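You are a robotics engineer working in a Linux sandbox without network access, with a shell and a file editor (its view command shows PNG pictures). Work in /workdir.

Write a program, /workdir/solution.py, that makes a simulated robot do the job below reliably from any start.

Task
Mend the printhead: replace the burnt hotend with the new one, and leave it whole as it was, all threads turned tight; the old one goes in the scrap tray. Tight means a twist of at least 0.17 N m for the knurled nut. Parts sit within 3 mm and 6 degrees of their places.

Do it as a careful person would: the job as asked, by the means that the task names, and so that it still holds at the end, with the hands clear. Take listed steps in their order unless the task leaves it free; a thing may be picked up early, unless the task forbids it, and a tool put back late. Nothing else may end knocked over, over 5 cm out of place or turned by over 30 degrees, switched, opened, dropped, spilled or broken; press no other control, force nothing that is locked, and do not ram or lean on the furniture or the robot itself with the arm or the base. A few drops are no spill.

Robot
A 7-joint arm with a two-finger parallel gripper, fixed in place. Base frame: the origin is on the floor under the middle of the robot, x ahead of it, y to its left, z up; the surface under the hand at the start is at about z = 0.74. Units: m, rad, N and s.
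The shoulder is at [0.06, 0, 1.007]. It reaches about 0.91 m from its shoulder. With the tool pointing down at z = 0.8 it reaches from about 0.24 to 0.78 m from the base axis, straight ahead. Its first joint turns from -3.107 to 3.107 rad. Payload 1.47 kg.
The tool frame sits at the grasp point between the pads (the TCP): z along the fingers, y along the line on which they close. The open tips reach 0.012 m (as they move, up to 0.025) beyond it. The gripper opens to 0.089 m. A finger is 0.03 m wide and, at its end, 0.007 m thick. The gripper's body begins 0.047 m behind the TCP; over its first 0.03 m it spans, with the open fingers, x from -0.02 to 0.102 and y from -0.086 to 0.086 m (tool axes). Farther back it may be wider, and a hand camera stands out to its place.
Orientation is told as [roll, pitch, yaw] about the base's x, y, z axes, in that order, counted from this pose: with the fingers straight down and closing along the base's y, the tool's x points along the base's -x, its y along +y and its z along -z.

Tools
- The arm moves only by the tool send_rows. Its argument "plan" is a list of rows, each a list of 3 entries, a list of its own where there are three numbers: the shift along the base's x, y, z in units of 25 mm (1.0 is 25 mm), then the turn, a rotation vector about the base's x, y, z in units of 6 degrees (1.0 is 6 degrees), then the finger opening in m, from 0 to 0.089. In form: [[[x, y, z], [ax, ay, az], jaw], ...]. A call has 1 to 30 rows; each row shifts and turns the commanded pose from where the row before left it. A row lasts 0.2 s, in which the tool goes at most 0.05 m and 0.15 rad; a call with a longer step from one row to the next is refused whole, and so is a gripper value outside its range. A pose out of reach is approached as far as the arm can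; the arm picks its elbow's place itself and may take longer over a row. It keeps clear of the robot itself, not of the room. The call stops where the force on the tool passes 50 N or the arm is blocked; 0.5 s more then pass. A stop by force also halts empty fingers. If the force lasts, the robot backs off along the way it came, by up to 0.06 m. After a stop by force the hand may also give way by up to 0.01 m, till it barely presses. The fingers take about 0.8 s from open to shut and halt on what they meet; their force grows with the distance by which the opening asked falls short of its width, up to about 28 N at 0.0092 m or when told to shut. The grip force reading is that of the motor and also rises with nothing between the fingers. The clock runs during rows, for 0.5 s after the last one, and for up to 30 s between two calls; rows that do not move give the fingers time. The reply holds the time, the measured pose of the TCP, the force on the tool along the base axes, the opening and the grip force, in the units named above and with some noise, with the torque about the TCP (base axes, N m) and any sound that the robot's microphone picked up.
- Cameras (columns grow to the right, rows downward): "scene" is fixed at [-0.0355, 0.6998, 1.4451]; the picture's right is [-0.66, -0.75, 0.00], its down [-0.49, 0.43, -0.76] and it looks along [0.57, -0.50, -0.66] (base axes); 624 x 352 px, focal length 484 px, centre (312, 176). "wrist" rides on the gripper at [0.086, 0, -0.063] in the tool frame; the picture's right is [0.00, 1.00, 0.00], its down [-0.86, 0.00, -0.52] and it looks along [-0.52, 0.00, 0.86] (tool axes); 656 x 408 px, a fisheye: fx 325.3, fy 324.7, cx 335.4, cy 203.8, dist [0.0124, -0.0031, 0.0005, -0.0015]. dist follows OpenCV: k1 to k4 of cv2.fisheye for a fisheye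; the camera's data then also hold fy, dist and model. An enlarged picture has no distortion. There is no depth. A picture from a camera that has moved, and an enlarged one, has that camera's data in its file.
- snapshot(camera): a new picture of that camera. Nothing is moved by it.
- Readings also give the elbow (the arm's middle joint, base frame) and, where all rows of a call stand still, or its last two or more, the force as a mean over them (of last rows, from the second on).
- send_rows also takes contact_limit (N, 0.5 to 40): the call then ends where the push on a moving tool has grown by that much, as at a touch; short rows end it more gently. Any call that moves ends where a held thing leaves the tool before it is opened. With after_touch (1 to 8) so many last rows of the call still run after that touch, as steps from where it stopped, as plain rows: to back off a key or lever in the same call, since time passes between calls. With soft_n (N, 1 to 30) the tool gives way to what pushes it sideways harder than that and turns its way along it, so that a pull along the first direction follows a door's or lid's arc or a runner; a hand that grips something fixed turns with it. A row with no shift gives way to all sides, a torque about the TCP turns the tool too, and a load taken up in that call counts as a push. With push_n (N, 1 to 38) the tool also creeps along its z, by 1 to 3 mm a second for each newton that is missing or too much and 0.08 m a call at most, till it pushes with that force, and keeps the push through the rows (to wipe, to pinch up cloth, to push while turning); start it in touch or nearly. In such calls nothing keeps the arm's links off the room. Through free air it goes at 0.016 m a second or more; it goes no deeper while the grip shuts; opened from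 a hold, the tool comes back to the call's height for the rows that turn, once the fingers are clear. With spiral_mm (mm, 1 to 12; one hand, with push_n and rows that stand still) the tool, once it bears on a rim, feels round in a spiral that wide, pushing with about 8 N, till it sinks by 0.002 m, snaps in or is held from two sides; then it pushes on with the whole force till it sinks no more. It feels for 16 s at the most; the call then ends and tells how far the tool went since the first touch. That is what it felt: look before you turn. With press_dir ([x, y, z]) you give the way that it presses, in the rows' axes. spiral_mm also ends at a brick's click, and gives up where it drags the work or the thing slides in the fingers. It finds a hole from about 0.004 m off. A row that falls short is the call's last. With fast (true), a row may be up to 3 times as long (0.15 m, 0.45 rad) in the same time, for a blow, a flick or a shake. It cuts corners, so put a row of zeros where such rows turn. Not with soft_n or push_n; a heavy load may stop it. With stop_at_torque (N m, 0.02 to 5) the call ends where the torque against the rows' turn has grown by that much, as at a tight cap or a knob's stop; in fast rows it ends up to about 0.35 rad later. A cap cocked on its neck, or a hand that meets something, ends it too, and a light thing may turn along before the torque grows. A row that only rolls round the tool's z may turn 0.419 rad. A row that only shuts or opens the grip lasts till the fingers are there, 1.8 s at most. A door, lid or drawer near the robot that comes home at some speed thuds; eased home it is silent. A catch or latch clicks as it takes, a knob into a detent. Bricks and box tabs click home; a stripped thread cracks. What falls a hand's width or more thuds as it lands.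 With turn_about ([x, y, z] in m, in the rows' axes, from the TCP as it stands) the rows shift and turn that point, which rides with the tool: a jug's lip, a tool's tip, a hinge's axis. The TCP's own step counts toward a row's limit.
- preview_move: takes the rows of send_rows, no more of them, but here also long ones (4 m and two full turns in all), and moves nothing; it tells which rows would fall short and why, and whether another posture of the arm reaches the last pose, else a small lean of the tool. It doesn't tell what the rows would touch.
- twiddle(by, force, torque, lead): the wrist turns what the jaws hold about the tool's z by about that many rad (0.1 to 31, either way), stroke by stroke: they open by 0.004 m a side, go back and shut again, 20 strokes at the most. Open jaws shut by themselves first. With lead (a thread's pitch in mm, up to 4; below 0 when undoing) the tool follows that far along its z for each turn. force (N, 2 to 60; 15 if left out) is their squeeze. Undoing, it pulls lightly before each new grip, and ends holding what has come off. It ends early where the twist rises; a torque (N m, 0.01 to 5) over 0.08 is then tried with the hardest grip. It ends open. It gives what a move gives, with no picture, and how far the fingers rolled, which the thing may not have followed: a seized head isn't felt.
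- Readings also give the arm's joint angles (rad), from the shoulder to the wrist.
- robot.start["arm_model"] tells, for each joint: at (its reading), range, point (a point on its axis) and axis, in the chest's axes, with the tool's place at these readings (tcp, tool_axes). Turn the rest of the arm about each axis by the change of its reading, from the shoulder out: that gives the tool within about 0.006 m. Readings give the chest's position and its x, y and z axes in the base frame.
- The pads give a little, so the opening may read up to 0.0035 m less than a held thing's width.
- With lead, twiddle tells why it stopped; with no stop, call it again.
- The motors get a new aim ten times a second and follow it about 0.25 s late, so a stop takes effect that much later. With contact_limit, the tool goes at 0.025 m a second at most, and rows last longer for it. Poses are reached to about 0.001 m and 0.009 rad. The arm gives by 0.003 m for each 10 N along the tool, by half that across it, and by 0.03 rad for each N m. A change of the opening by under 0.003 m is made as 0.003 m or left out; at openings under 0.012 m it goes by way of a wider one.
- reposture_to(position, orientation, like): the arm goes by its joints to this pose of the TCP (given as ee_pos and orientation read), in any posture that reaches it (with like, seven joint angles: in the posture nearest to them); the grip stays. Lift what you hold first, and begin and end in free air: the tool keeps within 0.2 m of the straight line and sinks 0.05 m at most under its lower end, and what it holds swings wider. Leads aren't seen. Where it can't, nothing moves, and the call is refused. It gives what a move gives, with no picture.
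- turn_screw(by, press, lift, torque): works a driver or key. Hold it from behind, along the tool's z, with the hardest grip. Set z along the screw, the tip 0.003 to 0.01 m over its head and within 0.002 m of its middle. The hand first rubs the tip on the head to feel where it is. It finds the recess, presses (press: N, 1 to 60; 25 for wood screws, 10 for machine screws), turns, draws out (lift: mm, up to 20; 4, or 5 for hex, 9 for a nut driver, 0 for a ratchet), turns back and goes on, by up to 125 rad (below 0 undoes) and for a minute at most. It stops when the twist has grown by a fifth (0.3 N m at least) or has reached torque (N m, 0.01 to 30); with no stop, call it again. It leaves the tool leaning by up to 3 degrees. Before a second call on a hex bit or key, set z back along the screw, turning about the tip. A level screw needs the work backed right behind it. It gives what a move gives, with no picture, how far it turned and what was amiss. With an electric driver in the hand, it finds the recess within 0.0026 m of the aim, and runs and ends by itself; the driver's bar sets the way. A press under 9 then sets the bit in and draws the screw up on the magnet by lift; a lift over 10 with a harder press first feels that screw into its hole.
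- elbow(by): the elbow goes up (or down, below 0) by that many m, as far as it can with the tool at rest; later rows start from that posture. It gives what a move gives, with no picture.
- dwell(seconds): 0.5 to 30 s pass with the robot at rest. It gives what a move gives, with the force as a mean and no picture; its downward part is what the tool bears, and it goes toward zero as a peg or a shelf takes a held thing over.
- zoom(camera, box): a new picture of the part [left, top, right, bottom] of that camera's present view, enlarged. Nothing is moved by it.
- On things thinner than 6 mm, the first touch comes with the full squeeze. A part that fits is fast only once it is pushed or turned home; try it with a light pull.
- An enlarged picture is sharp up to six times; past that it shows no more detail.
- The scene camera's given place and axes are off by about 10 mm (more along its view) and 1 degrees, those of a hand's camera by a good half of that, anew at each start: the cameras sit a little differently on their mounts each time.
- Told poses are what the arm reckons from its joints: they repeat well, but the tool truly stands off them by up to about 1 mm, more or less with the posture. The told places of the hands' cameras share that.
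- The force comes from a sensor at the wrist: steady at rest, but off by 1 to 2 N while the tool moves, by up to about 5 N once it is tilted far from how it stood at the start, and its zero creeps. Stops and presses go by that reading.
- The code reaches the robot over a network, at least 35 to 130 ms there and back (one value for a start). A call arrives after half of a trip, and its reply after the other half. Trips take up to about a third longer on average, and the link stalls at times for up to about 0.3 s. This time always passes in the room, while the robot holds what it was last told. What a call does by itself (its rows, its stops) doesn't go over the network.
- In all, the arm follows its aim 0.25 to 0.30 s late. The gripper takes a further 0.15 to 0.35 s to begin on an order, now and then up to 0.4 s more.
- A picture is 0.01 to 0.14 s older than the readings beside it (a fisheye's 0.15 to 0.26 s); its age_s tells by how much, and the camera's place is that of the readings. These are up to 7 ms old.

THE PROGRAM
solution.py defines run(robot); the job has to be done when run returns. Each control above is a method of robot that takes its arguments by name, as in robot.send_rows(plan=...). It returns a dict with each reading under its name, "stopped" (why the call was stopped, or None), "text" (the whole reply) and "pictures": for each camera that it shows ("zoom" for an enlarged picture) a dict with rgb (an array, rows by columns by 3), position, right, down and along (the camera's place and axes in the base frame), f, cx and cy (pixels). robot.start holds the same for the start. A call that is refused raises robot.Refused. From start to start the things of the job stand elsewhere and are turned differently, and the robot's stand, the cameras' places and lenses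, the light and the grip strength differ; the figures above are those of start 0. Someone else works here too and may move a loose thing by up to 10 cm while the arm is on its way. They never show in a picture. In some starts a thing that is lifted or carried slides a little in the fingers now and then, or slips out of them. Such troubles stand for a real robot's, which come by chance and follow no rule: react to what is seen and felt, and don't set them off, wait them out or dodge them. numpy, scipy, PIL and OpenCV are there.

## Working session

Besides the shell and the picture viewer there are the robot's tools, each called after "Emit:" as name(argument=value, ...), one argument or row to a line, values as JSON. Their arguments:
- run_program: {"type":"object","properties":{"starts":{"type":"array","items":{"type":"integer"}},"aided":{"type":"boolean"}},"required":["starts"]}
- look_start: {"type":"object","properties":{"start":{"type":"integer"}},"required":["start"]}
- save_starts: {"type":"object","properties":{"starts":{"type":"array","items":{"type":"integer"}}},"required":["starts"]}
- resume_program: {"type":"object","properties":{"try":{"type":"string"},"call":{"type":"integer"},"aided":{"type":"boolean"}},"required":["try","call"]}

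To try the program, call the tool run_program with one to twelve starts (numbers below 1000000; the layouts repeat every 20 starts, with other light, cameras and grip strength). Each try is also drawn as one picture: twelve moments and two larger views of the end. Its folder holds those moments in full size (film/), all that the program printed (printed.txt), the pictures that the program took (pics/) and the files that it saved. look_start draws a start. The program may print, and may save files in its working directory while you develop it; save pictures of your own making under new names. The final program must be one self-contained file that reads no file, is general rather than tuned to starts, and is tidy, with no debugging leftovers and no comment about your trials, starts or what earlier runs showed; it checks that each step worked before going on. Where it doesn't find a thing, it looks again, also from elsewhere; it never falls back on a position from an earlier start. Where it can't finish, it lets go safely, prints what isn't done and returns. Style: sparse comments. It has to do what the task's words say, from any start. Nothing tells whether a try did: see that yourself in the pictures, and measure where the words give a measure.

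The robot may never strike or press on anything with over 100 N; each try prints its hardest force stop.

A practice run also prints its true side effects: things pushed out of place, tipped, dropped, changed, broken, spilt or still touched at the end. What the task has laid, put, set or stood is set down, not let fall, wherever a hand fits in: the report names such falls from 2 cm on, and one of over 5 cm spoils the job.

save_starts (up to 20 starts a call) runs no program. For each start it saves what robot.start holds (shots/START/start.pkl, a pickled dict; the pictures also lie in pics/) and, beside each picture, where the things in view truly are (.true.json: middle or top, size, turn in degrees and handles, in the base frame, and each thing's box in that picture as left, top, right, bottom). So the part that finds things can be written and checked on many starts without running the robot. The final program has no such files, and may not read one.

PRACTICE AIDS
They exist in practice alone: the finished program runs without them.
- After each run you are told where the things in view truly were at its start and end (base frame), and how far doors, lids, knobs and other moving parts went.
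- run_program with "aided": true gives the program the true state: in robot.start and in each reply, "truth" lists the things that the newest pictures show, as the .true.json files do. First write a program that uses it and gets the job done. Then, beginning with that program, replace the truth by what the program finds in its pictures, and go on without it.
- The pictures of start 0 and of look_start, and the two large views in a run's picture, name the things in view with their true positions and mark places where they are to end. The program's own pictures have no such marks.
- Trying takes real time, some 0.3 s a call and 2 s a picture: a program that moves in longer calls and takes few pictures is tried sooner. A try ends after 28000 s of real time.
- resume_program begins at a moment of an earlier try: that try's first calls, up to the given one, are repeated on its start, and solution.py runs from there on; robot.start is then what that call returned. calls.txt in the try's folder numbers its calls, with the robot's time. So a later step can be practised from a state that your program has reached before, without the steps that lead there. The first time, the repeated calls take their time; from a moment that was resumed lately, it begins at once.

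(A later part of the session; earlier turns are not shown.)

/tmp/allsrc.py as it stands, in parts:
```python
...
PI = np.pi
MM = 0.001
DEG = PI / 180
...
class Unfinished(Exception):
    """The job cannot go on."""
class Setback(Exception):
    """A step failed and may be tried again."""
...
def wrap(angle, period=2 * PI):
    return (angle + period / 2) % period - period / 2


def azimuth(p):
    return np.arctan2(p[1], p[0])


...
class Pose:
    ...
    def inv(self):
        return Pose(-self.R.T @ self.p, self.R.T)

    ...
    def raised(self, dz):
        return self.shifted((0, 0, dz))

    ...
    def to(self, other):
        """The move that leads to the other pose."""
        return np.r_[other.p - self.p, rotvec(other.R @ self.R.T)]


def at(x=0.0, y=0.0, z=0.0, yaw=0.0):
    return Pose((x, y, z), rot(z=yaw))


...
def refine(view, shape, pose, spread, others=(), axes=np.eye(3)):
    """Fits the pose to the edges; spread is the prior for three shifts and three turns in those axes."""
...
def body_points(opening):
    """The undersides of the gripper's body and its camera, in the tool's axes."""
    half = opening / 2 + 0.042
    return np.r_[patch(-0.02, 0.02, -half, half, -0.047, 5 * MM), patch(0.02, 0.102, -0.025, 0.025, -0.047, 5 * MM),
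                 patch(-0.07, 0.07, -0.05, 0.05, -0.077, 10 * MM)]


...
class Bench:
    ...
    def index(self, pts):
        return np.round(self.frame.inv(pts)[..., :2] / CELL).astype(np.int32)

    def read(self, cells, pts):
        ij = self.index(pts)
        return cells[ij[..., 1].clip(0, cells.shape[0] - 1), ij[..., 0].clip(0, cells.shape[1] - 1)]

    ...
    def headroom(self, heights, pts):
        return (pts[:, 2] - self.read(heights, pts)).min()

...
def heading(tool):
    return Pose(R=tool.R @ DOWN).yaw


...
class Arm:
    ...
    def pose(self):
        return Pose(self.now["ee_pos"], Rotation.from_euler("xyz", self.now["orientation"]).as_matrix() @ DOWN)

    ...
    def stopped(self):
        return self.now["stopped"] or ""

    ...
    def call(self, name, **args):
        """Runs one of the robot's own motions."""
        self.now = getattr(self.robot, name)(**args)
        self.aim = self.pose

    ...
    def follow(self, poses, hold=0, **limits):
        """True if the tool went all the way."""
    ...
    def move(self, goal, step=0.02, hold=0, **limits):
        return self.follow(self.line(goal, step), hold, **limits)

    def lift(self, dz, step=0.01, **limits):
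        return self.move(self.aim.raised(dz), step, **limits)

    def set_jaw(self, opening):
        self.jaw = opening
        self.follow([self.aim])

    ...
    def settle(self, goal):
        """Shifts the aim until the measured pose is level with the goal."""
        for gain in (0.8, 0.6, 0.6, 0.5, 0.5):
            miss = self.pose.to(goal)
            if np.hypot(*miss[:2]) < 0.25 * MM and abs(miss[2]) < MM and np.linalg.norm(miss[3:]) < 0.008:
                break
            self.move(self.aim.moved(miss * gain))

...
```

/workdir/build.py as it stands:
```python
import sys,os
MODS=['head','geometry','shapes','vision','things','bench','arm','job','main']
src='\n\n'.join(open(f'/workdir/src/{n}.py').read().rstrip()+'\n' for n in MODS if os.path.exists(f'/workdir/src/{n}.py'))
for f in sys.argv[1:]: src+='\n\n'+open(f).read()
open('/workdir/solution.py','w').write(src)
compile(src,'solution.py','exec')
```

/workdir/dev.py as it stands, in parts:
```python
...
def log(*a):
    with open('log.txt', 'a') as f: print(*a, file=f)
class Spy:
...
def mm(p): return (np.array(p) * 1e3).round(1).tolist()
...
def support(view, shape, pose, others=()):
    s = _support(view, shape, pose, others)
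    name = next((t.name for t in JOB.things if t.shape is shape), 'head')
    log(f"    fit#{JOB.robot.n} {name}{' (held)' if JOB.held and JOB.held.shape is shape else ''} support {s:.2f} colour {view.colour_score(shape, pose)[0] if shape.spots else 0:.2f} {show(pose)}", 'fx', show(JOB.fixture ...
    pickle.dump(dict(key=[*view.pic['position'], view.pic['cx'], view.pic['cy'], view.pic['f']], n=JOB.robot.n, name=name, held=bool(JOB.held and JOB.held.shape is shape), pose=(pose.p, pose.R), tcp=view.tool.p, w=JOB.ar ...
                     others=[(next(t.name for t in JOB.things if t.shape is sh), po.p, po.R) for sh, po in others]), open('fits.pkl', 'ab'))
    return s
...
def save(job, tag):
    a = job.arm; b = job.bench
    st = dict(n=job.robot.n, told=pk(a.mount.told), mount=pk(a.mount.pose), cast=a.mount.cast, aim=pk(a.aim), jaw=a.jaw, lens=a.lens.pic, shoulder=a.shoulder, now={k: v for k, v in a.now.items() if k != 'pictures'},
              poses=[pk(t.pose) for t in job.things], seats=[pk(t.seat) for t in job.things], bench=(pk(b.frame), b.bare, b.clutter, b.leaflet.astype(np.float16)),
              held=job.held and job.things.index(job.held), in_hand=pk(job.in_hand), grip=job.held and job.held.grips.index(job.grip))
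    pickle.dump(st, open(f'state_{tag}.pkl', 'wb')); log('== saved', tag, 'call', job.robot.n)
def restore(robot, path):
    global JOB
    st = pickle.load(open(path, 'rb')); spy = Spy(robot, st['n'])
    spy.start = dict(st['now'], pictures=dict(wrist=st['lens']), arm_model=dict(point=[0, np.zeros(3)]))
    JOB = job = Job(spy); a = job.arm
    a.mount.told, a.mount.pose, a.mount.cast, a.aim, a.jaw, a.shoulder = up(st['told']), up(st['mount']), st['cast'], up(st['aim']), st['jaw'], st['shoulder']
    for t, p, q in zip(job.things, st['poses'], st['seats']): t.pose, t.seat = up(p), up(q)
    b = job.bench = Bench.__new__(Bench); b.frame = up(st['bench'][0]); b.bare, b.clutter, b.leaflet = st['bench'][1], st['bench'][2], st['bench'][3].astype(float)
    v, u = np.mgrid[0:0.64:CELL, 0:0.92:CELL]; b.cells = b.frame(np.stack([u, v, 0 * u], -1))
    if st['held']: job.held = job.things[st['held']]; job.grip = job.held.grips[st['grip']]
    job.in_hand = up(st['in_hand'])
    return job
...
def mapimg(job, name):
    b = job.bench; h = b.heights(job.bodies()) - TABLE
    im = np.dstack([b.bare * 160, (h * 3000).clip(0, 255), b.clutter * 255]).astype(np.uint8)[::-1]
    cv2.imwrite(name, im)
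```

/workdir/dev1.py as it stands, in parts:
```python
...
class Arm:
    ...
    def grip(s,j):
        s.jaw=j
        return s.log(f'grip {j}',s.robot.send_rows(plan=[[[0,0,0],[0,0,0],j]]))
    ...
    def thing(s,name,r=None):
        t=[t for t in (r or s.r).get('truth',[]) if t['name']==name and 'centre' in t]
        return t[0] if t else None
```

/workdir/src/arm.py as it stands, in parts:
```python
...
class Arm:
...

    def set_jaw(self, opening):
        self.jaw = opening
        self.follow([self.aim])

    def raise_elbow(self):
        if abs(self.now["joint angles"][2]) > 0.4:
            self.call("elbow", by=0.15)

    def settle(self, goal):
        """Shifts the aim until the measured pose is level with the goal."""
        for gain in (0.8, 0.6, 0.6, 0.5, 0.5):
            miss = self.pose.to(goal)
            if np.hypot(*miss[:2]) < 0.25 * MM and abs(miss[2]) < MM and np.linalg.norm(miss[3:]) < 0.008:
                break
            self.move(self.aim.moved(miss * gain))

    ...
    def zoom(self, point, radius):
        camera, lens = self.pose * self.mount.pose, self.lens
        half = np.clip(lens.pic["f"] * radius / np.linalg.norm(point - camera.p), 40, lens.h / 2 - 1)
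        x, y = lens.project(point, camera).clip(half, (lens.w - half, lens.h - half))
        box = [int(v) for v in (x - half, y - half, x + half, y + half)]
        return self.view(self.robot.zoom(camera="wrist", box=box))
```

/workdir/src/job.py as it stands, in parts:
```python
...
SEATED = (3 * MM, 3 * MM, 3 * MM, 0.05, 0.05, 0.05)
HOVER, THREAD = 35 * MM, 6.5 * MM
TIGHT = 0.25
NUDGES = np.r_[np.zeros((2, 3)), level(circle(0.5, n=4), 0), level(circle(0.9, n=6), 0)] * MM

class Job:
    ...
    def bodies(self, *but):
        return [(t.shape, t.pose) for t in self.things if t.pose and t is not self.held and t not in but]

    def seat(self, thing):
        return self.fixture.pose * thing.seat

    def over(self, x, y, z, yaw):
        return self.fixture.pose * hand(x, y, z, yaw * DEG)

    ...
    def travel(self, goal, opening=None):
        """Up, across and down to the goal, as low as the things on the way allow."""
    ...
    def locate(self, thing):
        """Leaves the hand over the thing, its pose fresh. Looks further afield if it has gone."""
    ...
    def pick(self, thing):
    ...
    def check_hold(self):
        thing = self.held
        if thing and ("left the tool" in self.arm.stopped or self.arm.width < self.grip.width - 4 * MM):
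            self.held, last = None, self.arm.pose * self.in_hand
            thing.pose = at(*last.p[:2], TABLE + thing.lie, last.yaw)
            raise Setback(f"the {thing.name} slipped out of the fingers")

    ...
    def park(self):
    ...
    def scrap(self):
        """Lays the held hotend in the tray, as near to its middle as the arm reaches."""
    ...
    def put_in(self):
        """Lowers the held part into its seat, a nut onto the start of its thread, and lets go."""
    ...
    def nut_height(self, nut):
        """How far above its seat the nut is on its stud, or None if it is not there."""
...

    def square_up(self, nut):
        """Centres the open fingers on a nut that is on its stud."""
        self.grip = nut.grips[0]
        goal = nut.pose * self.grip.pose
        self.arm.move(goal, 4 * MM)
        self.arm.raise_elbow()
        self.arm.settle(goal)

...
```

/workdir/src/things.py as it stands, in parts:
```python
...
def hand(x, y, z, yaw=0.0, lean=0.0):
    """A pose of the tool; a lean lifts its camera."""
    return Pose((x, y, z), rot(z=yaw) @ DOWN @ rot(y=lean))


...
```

```bash
cd /workdir && grep "twiddle" runs/016_start0/log.txt | cut -c1-330 | sed 's/.force.: 20, //'; tail -12 runs/016_start0/log.txt | cut -c1-200; grep -h "twiddle" runs/012_start0/log.txt | cut -c60-400
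```

```text
  458 twiddle {'by': -2.0, 'torque': 0.6, 'lead': -1.0} t1156.9 [0.4654,0.2368,0.8356] [0.002,0.004,-0.07] [0.1,-0.3,0.3] 0.0376 j3,7 2.524 -2.691 ['fingers rolled: -2.007', 'strokes: 2', (0.819, -87.0), (0.814, 6.0)]
  465 twiddle {'by': 2.5, 'torque': 0.1, 'lead': 1.0} t1177.7 [0.4649,0.2365,0.8351] [0.002,0.002,-1.829] [-0.1,-0.6,0.4] 0.0376 j3,7 2.131 -1.091 ['fingers rolled: 1.414', 'strokes: 3', 'stopped: the twist at the wrist rose to the torque asked for', (0.819, -87.0), (0.813, -95.0)]
  471 twiddle {'by': 2.5, 'torque': 0.17, 'lead': 1.0} t1197.4 [0.4646,0.237,0.835] [-0.002,0.005,-0.227] [0.3,-0.3,0.5] 0.0381 j3,7 2.368 -2.583 ['fingers rolled: 0.017', 'strokes: 2', 'stopped: the twist at the wrist rose to the torque asked for', (0.819, -87.0), (0.813, -100.0)]
  478 twiddle {'by': 2.5, 'torque': 0.25, 'lead': 1.0} t1220.8 [0.4649,0.2376,0.8351] [0.004,0.0,-1.037] [0.4,-0.3,0.7] 0.0376 j3,7 2.162 -1.862 ['fingers rolled: 0.75', 'strokes: 2', 'stopped: the twist at the wrist rose to the torque asked for', (0.819, -87.0), (0.813, -112.0)]
  485 twiddle {'by': -2.0, 'torque': 0.6, 'lead': -1.0} t1248.2 [0.4651,0.2371,0.8352] [0.002,0.0,-1.126] [0.2,-0.4,0.8] 0.0376 j3,7 2.063 -1.834 ['fingers rolled: -2.007', 'strokes: 3', (0.819, -87.0), (0.814, 3.0)]
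  487 twiddle {'by': 2.5, 'torque': 0.25, 'lead': 1.0} t1276.3 [0.4652,0.2367,0.835] [0.0,0.0,-1.396] [0.3,-0.4,0.8] 0.0376 j3,7 1.963 -1.642 ['fingers rolled: 1.972', 'strokes: 4', 'stopped: the twist at the wrist rose to the torque asked for', (0.819, -87.0), (0.813, -109.0)]
  494 twiddle {'by': 2.0, 'torque': 0.25, 'lead': 1.0} t1301.2 [0.4647,0.2371,0.8358] [0.0,0.003,-2.131] [0.5,-0.3,0.9] 0.0367 j3,7 1.808 -1.052 ['fingers rolled: 2.007', 'strokes: 3', (0.819, -87.0), (0.813, -113.0)]
  499 twiddle {'by': 2.0, 'torque': 0.35, 'lead': 1.0} t1317.0 [0.4654,0.2373,0.8356] [-0.002,-0.001,-2.068] [0.1,-0.3,0.5] 0.0367 j3,7 1.815 -1.108 ['fingers rolled: 2.007', 'strokes: 2', (0.819, -87.0), (0.813, -114.0)]
  506 twiddle {'by': 2.0, 'torque': 0.5, 'lead': 1.0} t1334.5 [0.4655,0.2375,0.8353] [0.002,0.003,-2.067] [0.4,-0.4,0.5] 0.0367 j3,7 1.81 -1.115 ['fingers rolled: 2.007', 'strokes: 2', (0.819, -87.0), (0.813, -116.0)]
  512 twiddle {'by': 2.0, 'torque': 0.7, 'lead': 1.0} t1351.3 [0.4653,0.2379,0.834] [0.002,0.002,-2.072] [0.2,-0.2,0.6] 0.0367 j3,7 1.812 -1.11 ['fingers rolled: 2.007', 'strokes: 2', (0.819, -87.0), (0.813, -117.0)]
  519 twiddle {'by': 2.0, 'torque': 1.0, 'lead': 1.0} t1367.5 [0.465,0.2379,0.8351] [0.0,0.0,-2.066] [0.0,-0.2,0.9] 0.0367 j3,7 1.808 -1.117 ['fingers rolled: 2.007', 'strokes: 2', (0.819, -87.0), (0.813, -118.0)]
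  528 twiddle {'by': -2.0, 'torque': 0.6, 'lead': -1.0} t1406.1 [0.4653,0.3024,0.8421] [0.001,0.004,-1.042] [0.1,-0.5,1.1] 0.0376 j3,7 2.019 -1.918 ['fingers rolled: -2.007', 'strokes: 4', (0.819, -85.0), (0.813, -118.0)]
  535 twiddle {'by': -2.0, 'torque': 0.6, 'lead': -1.0} t1435.3 [0.4655,0.3017,0.8418] [0.002,-0.002,-1.044] [0.0,-0.7,1.1] 0.0367 j3,7 2.004 -1.92 ['fingers rolled: -2.007', 'strokes: 3', (0.819, -85.0), (0.813, -118.0)]
  524  {'n': 1, 'd': [0.3, 0.1, 0.2]} t1373.5 [0.4648,0.3029,0.8409] [0.002,-0.002,-1.961] [-0.2,-0.3,0.9] 0.0367 j3,7 1.899 -1.08 
  525  {'n': 1, 'd': [0.3, -0.0, 0.2]} t1374.3 [0.4649,0.3025,0.8421] [-0.005,0.009,-1.962] [0.0,-0.1,0.6] 0.0367 j3,7 1.897 -1.089 
  526  {'n': 1, 'd': [0.2, 0.2, -0.4]} t1375.2 [0.4658,0.3038,0.8413] [0.001,-0.002,-1.97] [0.0,-0.2,1.0] 0.0367 j3,7 1.899 -1.072 
  527  {'n': 1, 'd': [-0.2, -0.5, -0.0]} t1376.1 [0.4648,0.3029,0.8411] [0.002,-0.002,-1.962] [-0.1,-0.3,1.0] 0.0367 j3,7 1.899 -1.08 
  528 twiddle {'by': -2.0, 'force': 20, 'torque': 0.6, 'lead': -1.0} t1406.1 [0.4653,0.3024,0.8421] [0.001,0.004,-1.042] [0.1,-0.5,1.1] 0.0376 j3,7 2.019 -1.918 ['fingers rolled: -2.007', 'strokes: 4'
  529  {'n': 7, 'd': [0.0, 0.5, -0.9]} t1408.2 [0.4657,0.3032,0.8414] [0.0,0.0,-1.963] [0.0,-0.3,1.0] 0.0376 j3,7 1.885 -1.091 
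  530  {'n': 1, 'd': [-0.3, -0.3, -0.1]} t1409.1 [0.4652,0.3025,0.8416] [0.0,0.0,-1.965] [0.2,-0.3,1.0] 0.0376 j3,7 1.883 -1.091 
  531  {'n': 1, 'd': [0.1, 0.2, -0.2]} t1409.9 [0.4652,0.3025,0.8415] [0.0,0.0,-1.965] [0.1,-0.3,1.0] 0.0376 j3,7 1.883 -1.091 
  532  {'n': 1, 'd': [0.1, 0.2, -0.2]} t1410.8 [0.4652,0.3025,0.8415] [0.0,0.0,-1.965] [0.0,-0.3,1.0] 0.0376 j3,7 1.883 -1.091 
  533  {'n': 1, 'd': [0.1, 0.2, -0.1]} t1411.7 [0.466,0.3034,0.8402] [0.0,0.0,-1.965] [-0.1,-0.1,0.8] 0.0376 j3,7 1.888 -1.091 
  534  {'n': 1, 'd': [-0.3, -0.3, 0.5]} t1412.6 [0.4652,0.3021,0.8415] [0.0,0.0,-1.965] [-0.2,-0.3,1.2] 0.0376 j3,7 1.883 -1.091 
  535 twiddle {'by': -2.0, 'force': 20, 'torque': 0.6, 'lead': -1.0} t1435.3 [0.4655,0.3017,0.8418] [0.002,-0.002,-1.044] [0.0,-0.7,1.1] 0.0367 j3,7 2.004 -1.92 ['fingers rolled: -2.007', 'strokes: 3'
ue': 0.6, 'lead': -1.0} t99.0 [0.4654,0.2372,0.8377] [-0.01,0.002,-1.576] [0.0,0.3,0.3] 0.0381 j3,7 0.319 -0.979 ['fingers rolled: -12.566', 'strokes: 6', (0.813, -89.0), (0.815, -89.0)]
ue': 0.6, 'lead': -1.0} t167.9 [0.4653,0.2371,0.8395] [-0.005,0.008,-1.585] [0.1,0.4,0.3] 0.0381 j3,7 0.702 -0.88 ['fingers rolled: -12.566', 'strokes: 6', (0.813, -89.0), (0.817, -90.0)]
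ue': 0.6, 'lead': -1.0} t244.6 [0.4646,0.237,0.841] [0.002,-0.002,-1.585] [-0.2,0.0,0.3] 0.0381 j3,7 0.721 -0.86 ['fingers rolled: -12.566', 'strokes: 6', (0.813, -89.0), (0.819, -90.0)]
ue': 0.6, 'lead': -1.0} t263.9 [0.4643,0.2369,0.8455] [0.0,0.003,0.865] [-0.1,0.0,-0.2] 0.0248 j3,7 1.283 -3.004 ['fingers rolled: -2.443', 'strokes: 2', 'stopped: it has come off its thread and is still held', (0.813, -89.0), (0.824, 50.0)]
ue': 0.6, 'lead': -1.0} t352.3 [0.4654,0.3028,0.8376] [-0.012,0.003,-1.567] [-0.1,0.1,0.3] 0.0381 j3,7 0.635 -0.742 ['fingers rolled: -12.566', 'strokes: 6', (0.815, -88.0), (0.747, -90.0)]
ue': 0.6, 'lead': -1.0} t426.2 [0.4651,0.3025,0.8387] [0.004,0.0,-1.581] [0.1,0.2,0.2] 0.0381 j3,7 0.461 -0.777 ['fingers rolled: -12.566', 'strokes: 6', (0.817, -88.0), (0.747, -90.0)]
que': 0.6, 'lead': -1.0} t504.3 [0.4649,0.303,0.8405] [-0.009,0.003,-1.58] [0.1,0.1,0.4] 0.0381 j3,7 0.447 -0.798 ['fingers rolled: -12.566', 'strokes: 6', (0.819, -88.0), (0.747, -90.0)]
que': 0.6, 'lead': -1.0} t521.9 [0.4646,0.3027,0.8455] [0.002,-0.003,0.869] [0.0,0.4,-0.1] 0.0248 j3,7 0.901 -3.065 ['fingers rolled: -2.443', 'strokes: 2', 'stopped: it has come off its thread and is still held', (0.824, 52.0), (0.747, -90.0)]
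```

```bash
cd /workdir
cat > e3.py <<'EOF'
def run(robot):
    job = restore(robot, '/workdir/runs/015_start0/state_on1.pkl'); arm = job.arm
    nut = job.nuts[1]; job.grip = nut.grips[0]
    def at_wrist(a, h):
        return hand(*job.seat(nut)((0, 0, 0.029 + h)), azimuth(nut.pose.p) - a - PI)
    def roll(by, step, **kw):
        n = int(abs(by) / step) + 1
        return arm.follow([arm.aim * at(yaw=by * k / n) for k in range(1, n + 1)], **kw)
    def tr(): return [(t['centre'][2], t['yaw']) for t in arm.now['truth'] if 'nut' in t['name'] and t['centre'][1] > 0.27]
    h = THREAD
    job.travel(at_wrist(-2.4, h).raised(0.03), 0.036)
    arm.move(at_wrist(-2.4, h), 5 * MM)
    for i in range(20):
        t0 = arm.now['time']
        arm.move(at_wrist(-2.4, h)); arm.settle(at_wrist(-2.4, h))
        arm.set_jaw(0); f0 = arm.now['ft_force']; arm.lift(-MM)
        a = heading(arm.pose); went = roll(2.3, 0.4 if h > 1.2 * MM else 0.14, stop_at_torque=0.22)
        done = -wrap(heading(arm.pose) - a); h = max(0, h - done / 2 / PI * MM)
        o = (f0, arm.now['ft_force'], arm.now['ft_torque'][2], mm(arm.pose.p - at_wrist(0, h).p), tr(), arm.stopped[:40])
        if not went:
            for k in range(4):
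                roll(0.05, 0.1, hold=2); print('   ', arm.now['ft_torque'], tr())
        arm.set_jaw(0.036); roll(-done, 0.4)
        print(i, round(arm.now['time'] - t0), *o)
        if not went: break
    h = 0
    arm.move(at_wrist(-0.1, h))
    for i in range(20):
        t0 = arm.now['time']
        arm.move(at_wrist(-0.1, h)); arm.settle(at_wrist(-0.1, h))
        arm.set_jaw(0); f0 = arm.now['ft_force']; arm.lift(1.5 * MM); f1 = arm.now['ft_force']
        went = roll(-2.3, 0.4); h = min(THREAD, h + 2.3 / 2 / PI * MM)
        o = (f1[2], arm.now['ft_force'], arm.now['ft_torque'][2], tr(), arm.stopped[:40])
        if h > 5 * MM:
            free = arm.lift(3 * MM, MM, contact_limit=4); o += (free, arm.now['ft_force'][2], tr())
            if free: print(i, *o); break
        arm.set_jaw(0.036); roll(2.3, 0.4)
        print(i, round(arm.now['time'] - t0), *o)
    arm.lift(10 * MM); print(tr())
EOF
python3 build.py dev.py e3.py
```

```text
(no output)
```

Emit:
resume_program(
  try="015_start0",
  call=450,
  aided=true,
)

```text
start 0: the program ran to its end; ended at 1532 s after 318 calls; force stops 0; side effects: ph nut0 is still touched; picture: runs/017_start0/film.png
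truly, at the start (base frame, m): new hotend middle [0.482, 0.379, 0.751], turned 98.0 degrees; purple clamp middle [0.465, 0.27, 0.774], turned -90.0 degrees; black fan middle [0.465, 0.27, 0.793], turned -90.0 degrees; grey fan cover middle [0.465, 0.27, 0.798], turned -90.0 degrees; knurled nut middle [0.465, 0.303, 0.813], turned -90.0 degrees; knurled nut middle [0.465, 0.237, 0.813], turned -90.0 degrees; burnt hotend middle [0.458, 0.27, 0.769], turned -90.0 degrees; scrap tray top [0.453, 0.48, 0.744], turned -84.0 degrees; leaflet middle [0.691, 0.235, 0.873], turned -88.0 degrees
truly, at the end (base frame, m): new hotend middle [0.459, 0.269, 0.769], turned -90.0 degrees; purple clamp middle [0.465, 0.27, 0.774], turned -90.0 degrees; black fan middle [0.465, 0.27, 0.793], turned -90.0 degrees; grey fan cover middle [0.466, 0.27, 0.798], turned -90.0 degrees; knurled nut middle [0.465, 0.303, 0.835], turned -30.0 degrees; knurled nut middle [0.465, 0.237, 0.813], turned -109.0 degrees; burnt hotend middle [0.448, 0.481, 0.755], turned 6.0 degrees; scrap tray top [0.453, 0.48, 0.744], turned -84.0 degrees; scrap tray middle [0.453, 0.48, 0.753], turned -84.0 degrees; leaflet middle [0.691, 0.235, 0.873], turned -88.0 degrees
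 10 [0.2, -0.3, 0.5] [-2.5, -1.7, 4.5] 0.01 [-0.4, -0.5, 0.4] [(0.819, 10.0)] 
2 8 [0.6, 0.3, 0.5] [-0.5, -0.4, 3.1] 0.01 [-0.4, -0.1, 0.5] [(0.818, -122.0)] 
3 9 [-0.1, -0.8, 0.7] [0.1, -0.2, 0.5] -0.01 [-0.2, -0.4, 0.2] [(0.818, 106.0)] 
4 13 [0.6, 0.0, 0.7] [-0.2, -0.2, 2.9] 0.01 [0.1, 0.1, -0.3] [(0.817, -26.0)] 
5 12 [-0.6, -0.8, 3.3] [-0.5, -1.0, 3.3] 0.0 [-0.3, -0.1, 0.8] [(0.817, -157.0)] 
6 8 [0.6, 0.4, 0.7] [-0.7, -0.2, 3.1] 0.01 [-0.1, -0.2, 0.4] [(0.817, 71.0)] 
7 13 [0.3, -0.1, 0.8] [-1.9, -1.4, 2.1] 0.02 [-0.8, -0.6, 0.3] [(0.816, -61.0)] 
8 13 [0.5, 0.4, 0.5] [-2.3, -1.3, 2.5] -0.03 [-0.5, -0.6, -0.3] [(0.816, 166.0)] 
9 8 [0.8, 0.4, 0.8] [-0.5, -0.6, 3.6] 0.02 [-0.7, -0.3, 0.3] [(0.816, 34.0)] 
10 9 [-0.1, -0.8, 1.1] [-0.9, -0.7, 3.1] -0.03 [-0.0, -0.2, 0.6] [(0.815, -98.0)] 
11 8 [0.7, 1.5, 0.6] [-0.5, 0.2, 0.7] -0.03 [-0.2, -0.1, -0.2] [(0.815, 130.0)] 
12 12 [0.1, -0.2, 0.7] [-0.7, -0.7, 3.5] 0.01 [-0.3, -0.3, 0.6] [(0.815, -1.0)] 
13 10 [0.5, 0.1, 1.0] [-2.6, -2.2, 4.9] 0.01 [-0.5, -0.4, 0.8] [(0.814, -133.0)] 
14 10 [0.4, -0.1, 0.7] [-0.8, -1.0, 3.7] 0.0 [-0.3, -0.2, 0.6] [(0.814, 95.0)] 
15 15 [0.1, -0.6, 0.9] [-2.0, -2.1, 1.8] 0.01 [-0.4, -0.4, -0.0] [(0.813, -37.0)] 
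    [0.09, 0.14, 0.07] [(0.813, -105.0)]
    [0.12, -0.08, 0.11] [(0.813, -106.0)]
    [0.11, 0.12, 0.12] [(0.813, -106.0)]
    [0.13, 0.08, 0.14] [(0.813, -106.0)]
16 18 [0.3, 0.3, 1.0] [0.0, -0.2, 1.2] -0.17 [-0.1, -1.0, -0.6] [(0.813, -105.0)] stopped in row 10: the torque grew by th
0 12 -1.9 [-1.8, 1.6, -1.7] -0.03 [(0.814, 23.0)] 
1 13 -4.6 [-0.3, 2.3, -0.8] -0.03 [(0.814, 154.0)] 
2 12 -1.4 [0.7, -0.3, -2.1] 0.0 [(0.814, -74.0)] 
3 13 -2.0 [0.4, 0.1, -2.0] 0.02 [(0.815, 57.0)] 
4 11 -4.2 [-0.1, -0.1, -4.8] 0.02 [(0.815, -171.0)] 
5 13 -1.8 [-1.5, 1.2, -1.7] 0.01 [(0.815, -39.0)] 
6 9 -2.0 [0.6, 0.2, -1.9] -0.03 [(0.816, 93.0)] 
7 9 -1.8 [-0.1, -0.2, -1.9] -0.03 [(0.816, -135.0)] 
8 12 -1.6 [0.5, 0.6, -1.8] -0.02 [(0.817, -3.0)] 
9 10 -1.7 [-1.2, 2.6, 0.0] -0.03 [(0.817, 128.0)] 
10 11 -4.2 [-2.4, -1.9, -1.2] -0.03 [(0.817, -100.0)] 
11 13 -4.3 [1.0, 0.3, -5.2] -0.02 [(0.818, 32.0)] 
12 11 -1.8 [0.5, -0.4, -1.6] -0.01 [(0.818, 163.0)] 
13 12 -1.5 [0.5, -0.2, -2.2] -0.04 [(0.818, -66.0)]  False -0.2 [(0.818, -66.0)]
14 10 -4.0 [-2.4, -1.8, -1.2] -0.05 [(0.819, 67.0)]  False 0.9 [(0.819, 66.0)]
15 14 -4.2 [-1.8, 1.5, -4.7] -0.01 [(0.819, -162.0)]  False 1.2 [(0.819, -162.0)]
16 -3.8 [0.0, -0.2, 0.6] -0.01 [(0.821, -30.0)]  True 0.3 [(0.824, -30.0)]
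[(0.834, -30.0)]
```

```bash
cd /workdir && grep -n -B12 -A8 "the torque grew" runs/017_start0/log.txt | cut -c1-260
```

```text
136-  586  {'n': 1, 'd': [0.0, 0.0, -1.0]} t1307.2 [0.4652,0.3031,0.8359] [0.003,0.002,-0.164] [-1.0,-1.2,3.3] 0.0248 j3,7 2.62 -2.503 
137-  587  {'stop_at_torque': 0.22, 'n': 17, 'd': [0.0, 0.0, 0.0]} t1311.3 [0.4649,0.3025,0.8356] [-0.004,0.002,-2.464] [-2.0,-2.1,1.8] 0.0248 j3,7 2.215 -0.386 
138-  588  {'n': 1, 'd': [0.0, 0.0, 0.0]} t1312.5 [0.4656,0.3033,0.8356] [-0.004,0.002,-2.464] [0.4,-0.3,0.8] 0.0355 j3,7 2.217 -0.386 
139-  589  {'n': 6, 'd': [0.0, 0.0, 0.0]} t1314.5 [0.4653,0.3032,0.8355] [0.0,0.0,-0.162] [0.3,-0.6,0.8] 0.0355 j3,7 2.634 -2.498 
140-  590  {'n': 1, 'd': [0.1, -0.4, 0.6]} t1315.4 [0.4657,0.3025,0.8364] [0.0,0.0,-0.162] [0.1,-0.3,0.5] 0.0355 j3,7 2.63 -2.498 
141-  591  {'n': 1, 'd': [-0.3, 0.3, -0.6]} t1316.3 [0.4647,0.3035,0.8351] [0.0,0.0,-0.162] [0.1,-0.2,0.9] 0.0355 j3,7 2.632 -2.496 
142-  592  {'n': 1, 'd': [0.4, -0.4, 0.3]} t1317.2 [0.4659,0.3024,0.8352] [0.0,0.0,-0.171] [0.2,-0.4,0.7] 0.0355 j3,7 2.628 -2.491 
143-  593  {'n': 1, 'd': [-0.4, 0.3, 0.3]} t1318.0 [0.4649,0.3034,0.8362] [0.0,0.0,-0.162] [0.0,-0.4,0.8] 0.0355 j3,7 2.628 -2.496 
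144-  594  {'n': 1, 'd': [0.2, -0.3, -0.3]} t1318.9 [0.4655,0.3025,0.8362] [0.0,0.0,-0.162] [0.3,-0.5,0.8] 0.0355 j3,7 2.628 -2.498 
145-  595  {'n': 1, 'd': [-0.1, 0.2, -0.3]} t1319.8 [0.4656,0.3024,0.8351] [0.0,0.0,-0.162] [0.3,-0.3,1.0] 0.0355 j3,7 2.628 -2.499 
146-  596  {'n': 1, 'd': [0.0, 0.0, 0.0]} t1321.0 [0.4656,0.3026,0.8352] [0.0,0.0,-0.171] [0.3,0.3,1.0] 0.0248 j3,7 2.627 -2.492 
147-  597  {'n': 1, 'd': [0.0, 0.0, -1.0]} t1321.9 [0.4656,0.3026,0.8352] [0.001,0.0,-0.171] [-0.4,-0.6,3.0] 0.0248 j3,7 2.627 -2.492 
148:  598  {'stop_at_torque': 0.22, 'n': 17, 'd': [0.0, 0.0, 0.0]} t1324.6 [0.4652,0.3019,0.8349] [0.002,-0.004,-1.367] [0.0,-0.2,1.2] 0.0248 j3,7 2.419 -1.377 ['stopped in row 10: the torque grew by the amount asked; the commanded pose is now the measured one
149-  599  {'n': 3, 'd': [0.0, 0.0, 0.0]} t1325.9 [0.4651,0.3022,0.8349] [0.002,-0.004,-1.403] [1.6,1.2,0.8] 0.0248 j3,7 2.41 -1.342 
150-  600  {'n': 3, 'd': [0.0, 0.0, 0.0]} t1327.2 [0.4654,0.3019,0.835] [0.0,-0.004,-1.457] [1.1,-1.1,0.7] 0.0248 j3,7 2.398 -1.295 
151-  601  {'n': 3, 'd': [0.0, 0.0, 0.0]} t1328.5 [0.4653,0.3024,0.835] [0.0,-0.003,-1.506] [-0.7,-0.7,1.7] 0.0248 j3,7 2.388 -1.251 
152-  602  {'n': 3, 'd': [0.0, 0.0, 0.0]} t1329.7 [0.465,0.3025,0.8348] [0.0,-0.004,-1.555] [-1.1,-0.8,2.0] 0.0248 j3,7 2.377 -1.208 
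153-  603  {'n': 1, 'd': [0.0, 0.0, 0.0]} t1331.0 [0.465,0.3025,0.8348] [0.0,-0.004,-1.555] [0.2,-0.5,0.8] 0.0355 j3,7 2.375 -1.208 
154-  604  {'n': 3, 'd': [0.0, 0.0, 0.0]} t1332.3 [0.4651,0.3026,0.8354] [-0.002,-0.005,-0.361] [0.1,-0.6,1.1] 0.0355 j3,7 2.574 -2.313 
155-  605  {'n': 15, 'd': [0.1, 1.0, 0.1]} t1336.0 [0.4651,0.3036,0.8353] [-0.003,0.002,-2.463] [0.1,-0.2,0.7] 0.0355 j3,7 2.234 -0.379 
156-  606  {'n': 1, 'd': [0.0, 0.0, 0.0]} t1336.8 [0.465,0.3035,0.8351] [-0.004,0.002,-2.459] [0.1,-0.1,0.7] 0.0355 j3,7 2.234 -0.38 
```

```bash
cd /workdir && cat > e3.py <<'EOF'
def run(robot):
    job = restore(robot, '/workdir/runs/015_start0/state_on1.pkl'); arm = job.arm; job.robot.n = 595
    arm.now = robot.start; arm.aim = arm.pose; arm.jaw = 0.036
    nut = job.nuts[1]; job.grip = nut.grips[0]
    def at_wrist(a, h):
        return hand(*job.seat(nut)((0, 0, 0.029 + h)), azimuth(nut.pose.p) - a - PI)
    def roll(by, step, **kw):
        n = int(abs(by) / step) + 1
        return arm.follow([arm.aim * at(yaw=by * k / n) for k in range(1, n + 1)], **kw)
    def tr(): return [t['yaw'] for t in arm.now['truth'] if 'nut' in t['name'] and t['centre'][1] > 0.27]
    def rep(*a): print(*a, 'tool', round(-wrap(heading(arm.pose) - a0) / DEG), 'nut', tr(), 'tq', arm.now['ft_torque'][2], arm.stopped[:18], arm.now['grasp_force'])
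    arm.settle(at_wrist(-2.4, 0)); arm.set_jaw(0); a0 = heading(arm.pose)
    roll(0.7, 0.14); rep('pre')
    for k in range(12):
        roll(0.07, 0.1); rep('step')
    arm.call('dwell', seconds=3); rep('dwell')
    for step, tq in ((0.03, 0.18), (0.03, 0.22), (0.03, 0.26), (0.1, 0.22), (0.1, 0.26), (0.1, 0.3), (0.4, 0.3), (0.4, 0.4)):
        arm.set_jaw(0.036); arm.move(at_wrist(-2.4, 0)); arm.set_jaw(0); a0 = heading(arm.pose)
        roll(min(2.3, step * 25), step, stop_at_torque=tq); rep(step, tq)
    arm.set_jaw(0.036); arm.lift(0.03)
EOF
python3 build.py dev.py e3.py
```

```text
(no output)
```

Emit:
resume_program(
  try="017_start0",
  call=595,
  aided=true,
)

```text
start 0: the program ran to its end; ended at 1386 s after 54 calls; force stops 0; side effects: none; picture: runs/018_start0/film.png
truly, at the start (base frame, m): new hotend middle [0.482, 0.379, 0.751], turned 98.0 degrees; purple clamp middle [0.465, 0.27, 0.774], turned -90.0 degrees; black fan middle [0.465, 0.27, 0.793], turned -90.0 degrees; grey fan cover middle [0.465, 0.27, 0.798], turned -90.0 degrees; knurled nut middle [0.465, 0.303, 0.813], turned -90.0 degrees; knurled nut middle [0.465, 0.237, 0.813], turned -90.0 degrees; burnt hotend middle [0.458, 0.27, 0.769], turned -90.0 degrees; scrap tray top [0.453, 0.48, 0.744], turned -84.0 degrees; leaflet middle [0.691, 0.235, 0.873], turned -88.0 degrees
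truly, at the end (base frame, m): new hotend middle [0.459, 0.269, 0.769], turned -90.0 degrees; purple clamp middle [0.465, 0.27, 0.774], turned -90.0 degrees; black fan middle [0.465, 0.27, 0.793], turned -90.0 degrees; grey fan cover middle [0.466, 0.27, 0.798], turned -90.0 degrees; knurled nut middle [0.465, 0.303, 0.813], turned -114.0 degrees; knurled nut middle [0.465, 0.237, 0.813], turned -109.0 degrees; burnt hotend middle [0.448, 0.481, 0.755], turned 6.0 degrees; scrap tray top [0.453, 0.48, 0.744], turned -84.0 degrees; scrap tray middle [0.453, 0.48, 0.753], turned -84.0 degrees; leaflet middle [0.691, 0.235, 0.873], turned -88.0 degrees
pre tool 40 nut [-77.0] tq 0.03  27.9
step tool 44 nut [-81.0] tq 0.05  28.0
step tool 48 nut [-85.0] tq 0.03  27.8
step tool 52 nut [-89.0] tq 0.08  28.0
step tool 56 nut [-93.0] tq 0.08  28.5
step tool 60 nut [-97.0] tq 0.1  27.3
step tool 64 nut [-101.0] tq 0.15  27.8
step tool 68 nut [-104.0] tq 0.23  28.0
step tool 72 nut [-105.0] tq 0.19  27.9
step tool 76 nut [-105.0] tq 0.09  27.7
step tool 80 nut [-106.0] tq 0.18  27.5
step tool 84 nut [-106.0] tq 0.21  27.6
step tool 88 nut [-107.0] tq 0.25  28.2
dwell tool 88 nut [-107.0] tq 0.1  28.3
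0.03 0.18 tool 0 nut [-108.0] tq -0.1 stopped in row 2:  27.9
0.03 0.22 tool 1 nut [-108.0] tq -0.11 stopped in row 3:  27.5
0.03 0.26 tool 1 nut [-108.0] tq -0.13 stopped in row 3:  27.8
0.1 0.22 tool 1 nut [-109.0] tq -0.11 stopped in row 2:  27.1
0.1 0.26 tool 3 nut [-109.0] tq -0.11 stopped in row 2:  27.5
0.1 0.3 tool 3 nut [-109.0] tq -0.11 stopped in row 3:  27.8
0.4 0.3 tool 49 nut [-112.0] tq -0.12 stopped in row 3:  28.6
0.4 0.4 tool 132 nut [-114.0] tq 0.16  27.4
```

```bash
cd /workdir
python3 - <<'EOF'
p='/workdir/src/job.py'; s=open(p).read()
def rep(a,b,n=1):
    global s
    assert s.count(a)>=1,a
    s=s.replace(a,b)
i=s.index('    def square_up(self, nut):')
s=s[:i]+'''    def arc(self, nut):
        """The headings between which the hand has room to turn the nut, in the tightening direction."""
        heights, arcs = self.bench.heights(self.bodies(nut)), []
        for side in (-1, 1):
            yaws = azimuth(nut.pose.p) - PI - side * np.arange(2.5, 0.05, -0.1)
            tools = [hand(*self.seat(nut)(nut.grips[0].pose.p), yaw) for yaw in yaws]
            room = np.minimum.accumulate([self.bench.headroom(heights, tool(body_points(0.036))) for tool in tools])
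            free = yaws[room > min(0.03, room[8] - MM)]
            arcs.append((len(free) + room[len(free) - 1] if room[8] > 0.01 else 0, free.max(), free.min()))
        score, first, last = max(arcs)
        if not score:
            raise Unfinished("the hand has no room to turn a nut")
        return first, last

    def round_nut(self, nut, yaw):
        return hand(*nut.pose(nut.grips[0].pose.p), yaw)

    def visit(self, nut):
        """Looks for the nut on its stud; tells its height there, or None."""
        self.grip = nut.grips[0]
        self.travel((self.seat(nut) * self.grip.pose).raised(HOVER), self.grip.opening)
        return self.nut_height(nut)

    def stroke(self, nut, start, end, step, torque=None):
        """Grips the nut and turns it from one heading to the other. False if the torque was reached."""
        arm, way = self.arm, np.sign(start - end)
        goal = self.round_nut(nut, start)
        arm.set_jaw(self.grip.opening)
        arm.roll(wrap(heading(arm.aim) - start + way * 0.8) - way * 0.8)
        arm.settle(goal, 0.7 * MM)
        idle = arm.now["ft_torque"][2]
        arm.set_jaw(0)
        if abs(arm.width - self.grip.width) > 2 * MM:
            arm.set_jaw(self.grip.opening)
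            raise Setback("a nut is not on its stud")
        arm.lift(-way * 1.3 * MM)
        limit = {"stop_at_torque": max(0.1, torque + idle - arm.now["ft_torque"][2])} if torque else {}
        went = arm.roll(start - end, step, **limit)
        if not went and "torque" not in arm.stopped:
            arm.set_jaw(self.grip.opening)
            raise Setback(f"the hand could not turn a nut: {arm.stopped}")
        rise = (heading(arm.pose) - start + way * 0.8 + PI) % (2 * PI) - PI - way * 0.8
        height = np.clip(nut.pose.p[2] - self.seat(nut).p[2] + rise / (2 * PI) * PITCH, 0, THREAD)
        nut.pose = self.seat(nut).raised(height)
        return went

    def step_round(self, nut, yaw):
        goal = self.round_nut(nut, yaw)
        self.travel(goal.raised(0.02), self.grip.opening)
        if not self.arm.move(goal, 4 * MM, contact_limit=6):
            raise Setback("the fingers met something at a nut")

    def unscrew(self, nut):
        """Ends with the nut in the fingers."""
        arm, (first, last) = self.arm, self.arc(nut)
        self.step_round(nut, last)
        for count in range(1, 60):
            self.stroke(nut, last, first, 0.4)
            if nut.pose.p[2] - self.seat(nut).p[2] > THREAD - 1.5 * MM:
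                self.held, self.in_hand = nut, arm.pose.inv * nut.pose.raised(MM)
                if arm.lift(4 * MM, MM, contact_limit=4):
                    self.in_hand = self.grip.pose.inv
                    return self.check_hold()
                self.held = None
            if count % 6 == 0:
                arm.set_jaw(self.grip.opening)
                self.nut_height(nut)
        arm.set_jaw(self.grip.opening)
        raise Setback("a nut did not come off")

    def tighten(self, nut):
        arm, (first, last) = self.arm, self.arc(nut)
        self.step_round(nut, first)
        for count in range(1, 60):
            near = nut.pose.p[2] - self.seat(nut).p[2] < 1.2 * MM
            free = self.stroke(nut, first, last, 0.12 if near else 0.4, SNUG)
            tight = not free and not self.stroke(nut, first, first - 0.7, 0.03, TIGHT)
            if tight or count % 6 == 0:
                arm.set_jaw(self.grip.opening)
                height = self.nut_height(nut)
                if tight and height is not None and height < 1.5 * MM:
                    return
                if tight:
                    raise Setback("a nut jams before it is home")
        arm.set_jaw(self.grip.opening)
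        raise Setback("a nut did not get tight")

    # Steps; each can be begun again after a setback

    def take_off(self, part):
        if not self.held:
            if part in self.nuts and self.visit(part) is not None:
                self.unscrew(part)
            else:
                self.pick(part)
        self.park()

    def discard(self, part):
        if not self.held:
            self.locate(part)
            if self.in_tray(part):
                return
            self.pick(part)
        self.scrap()
        self.locate(part)
        if not self.in_tray(part):
            raise Setback(f"the {part.name} is not in the tray")

    def in_tray(self, thing):
        return self.tray.pose and (np.abs(self.tray.pose.inv(thing.pose.p)[:2]) < (0.05, 0.04)).all()

    def mount(self, part):
        if self.held:
            self.park()
        self.pick(part)
        self.put_in()
        view = self.arm.zoom(part.pose(part.shape.middle), 0.07)
        pose = refine(view, part.shape, part.pose, SEATED, self.bodies(part))
        miss = part.pose.to(pose)
        if (view.support(part.shape, pose, self.bodies(part)) < 0.42 or np.linalg.norm(miss[:3]) > 2.5 * MM
                or np.linalg.norm(miss[3:]) > 5 * DEG):
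            raise Setback(f"the {part.name} does not sit right")

    def screw_on(self, nut):
        if self.held:
            self.park()
        if np.linalg.norm((nut.pose.p - self.seat(nut).p)[:2]) > 0.03 or self.visit(nut) is None:
            self.pick(nut)
            self.put_in()
            if self.nut_height(nut) is None:
                raise Setback("a nut did not stay on its stud")
        self.tighten(nut)

    def withdraw(self):
        """Sets down whatever is held and takes the hand away."""
        if self.held:
            self.park()
        self.travel(self.over(0, -0.08, 0.25, 0))
'''
rep('''HOVER, THREAD = 35 * MM, 6.5 * MM
TIGHT = 0.25
''','''HOVER, THREAD, PITCH = 35 * MM, 6.2 * MM, MM
SNUG, TIGHT = 0.16, 0.25
''')
open(p,'w').write(s)
p='/workdir/src/arm.py'; s=open(p).read()
rep('''    def set_jaw(self, opening):
        self.jaw = opening
        self.follow([self.aim])

    def raise_elbow(self):
        if abs(self.now["joint angles"][2]) > 0.4:
            self.call("elbow", by=0.15)

    def settle(self, goal):''','''    def roll(self, angle, step=0.4, **limits):
        n = int(abs(angle) / step) + 1
        return self.follow([self.aim * at(yaw=angle * k / n) for k in range(1, n + 1)], **limits)

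    def set_jaw(self, opening):
        if opening != self.jaw:
            self.jaw = opening
            self.follow([self.aim])

    def settle(self, goal, within=0.25 * MM):''')
rep('''np.hypot(*miss[:2]) < 0.25 * MM and abs(miss[2]) < MM and np.linalg.norm(miss[3:]) < 0.008:''','''np.hypot(*miss[:2]) < within and abs(miss[2]) < MM and np.linalg.norm(miss[3:]) < within / 0.03:''')
open(p,'w').write(s)
EOF
cat > src/main.py <<'EOF'
def persist(step, *args):
    for _ in range(6):
        try:
            return step(*args)
        except Setback as setback:
            reason = setback
    raise Unfinished(reason)


def run(robot):
    job = Job(robot)
    steps = [("find the printhead", job.get_bearings)]
    steps += [(f"take off the {p.name}", job.take_off, p) for p in (*job.nuts, job.cover, job.fan, job.clamp)]
    steps += [("put the burnt hotend in the scrap tray", job.discard, job.burnt)]
    steps += [(f"fit the {p.name}", job.mount, p) for p in (job.new, job.clamp, job.fan, job.cover)]
    steps += [("screw a nut on tight", job.screw_on, nut) for nut in job.nuts]
    try:
        while steps:
            persist(*steps[0][1:])
            steps.pop(0)
        print("The hotend is replaced and both nuts are tight.")
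    except (Unfinished, robot.Refused) as trouble:
        print(f"Stopped: {trouble}. Not done: {'; '.join(step[0] for step in steps)}.")
    if job.bench:
        persist(job.withdraw)
EOF
cat > full.py <<'EOF'
_run, _Job, _persist = run, Job, persist
def Job(robot):
    global JOB
    JOB = _Job(robot); return JOB
COUNT = [0]
def persist(step, *args):
    log('=====', step.__name__, *[a.name for a in args])
    r = _persist(step, *args)
    COUNT[0] += 1; save(JOB, str(COUNT[0]))
    if COUNT[0] in (1, 6): mapimg(JOB, f'map{COUNT[0]}.png')
    return r
def run(robot):
    try: _run(Spy(robot))
    except Exception:
        log(traceback.format_exc()); print(traceback.format_exc()[-600:])
EOF
sed -i 's/JOB = job = Job(spy)/JOB = job = globals().get("_Job", Job)(spy)/' dev.py
python3 build.py dev.py full.py
```

```text
(no output)
```

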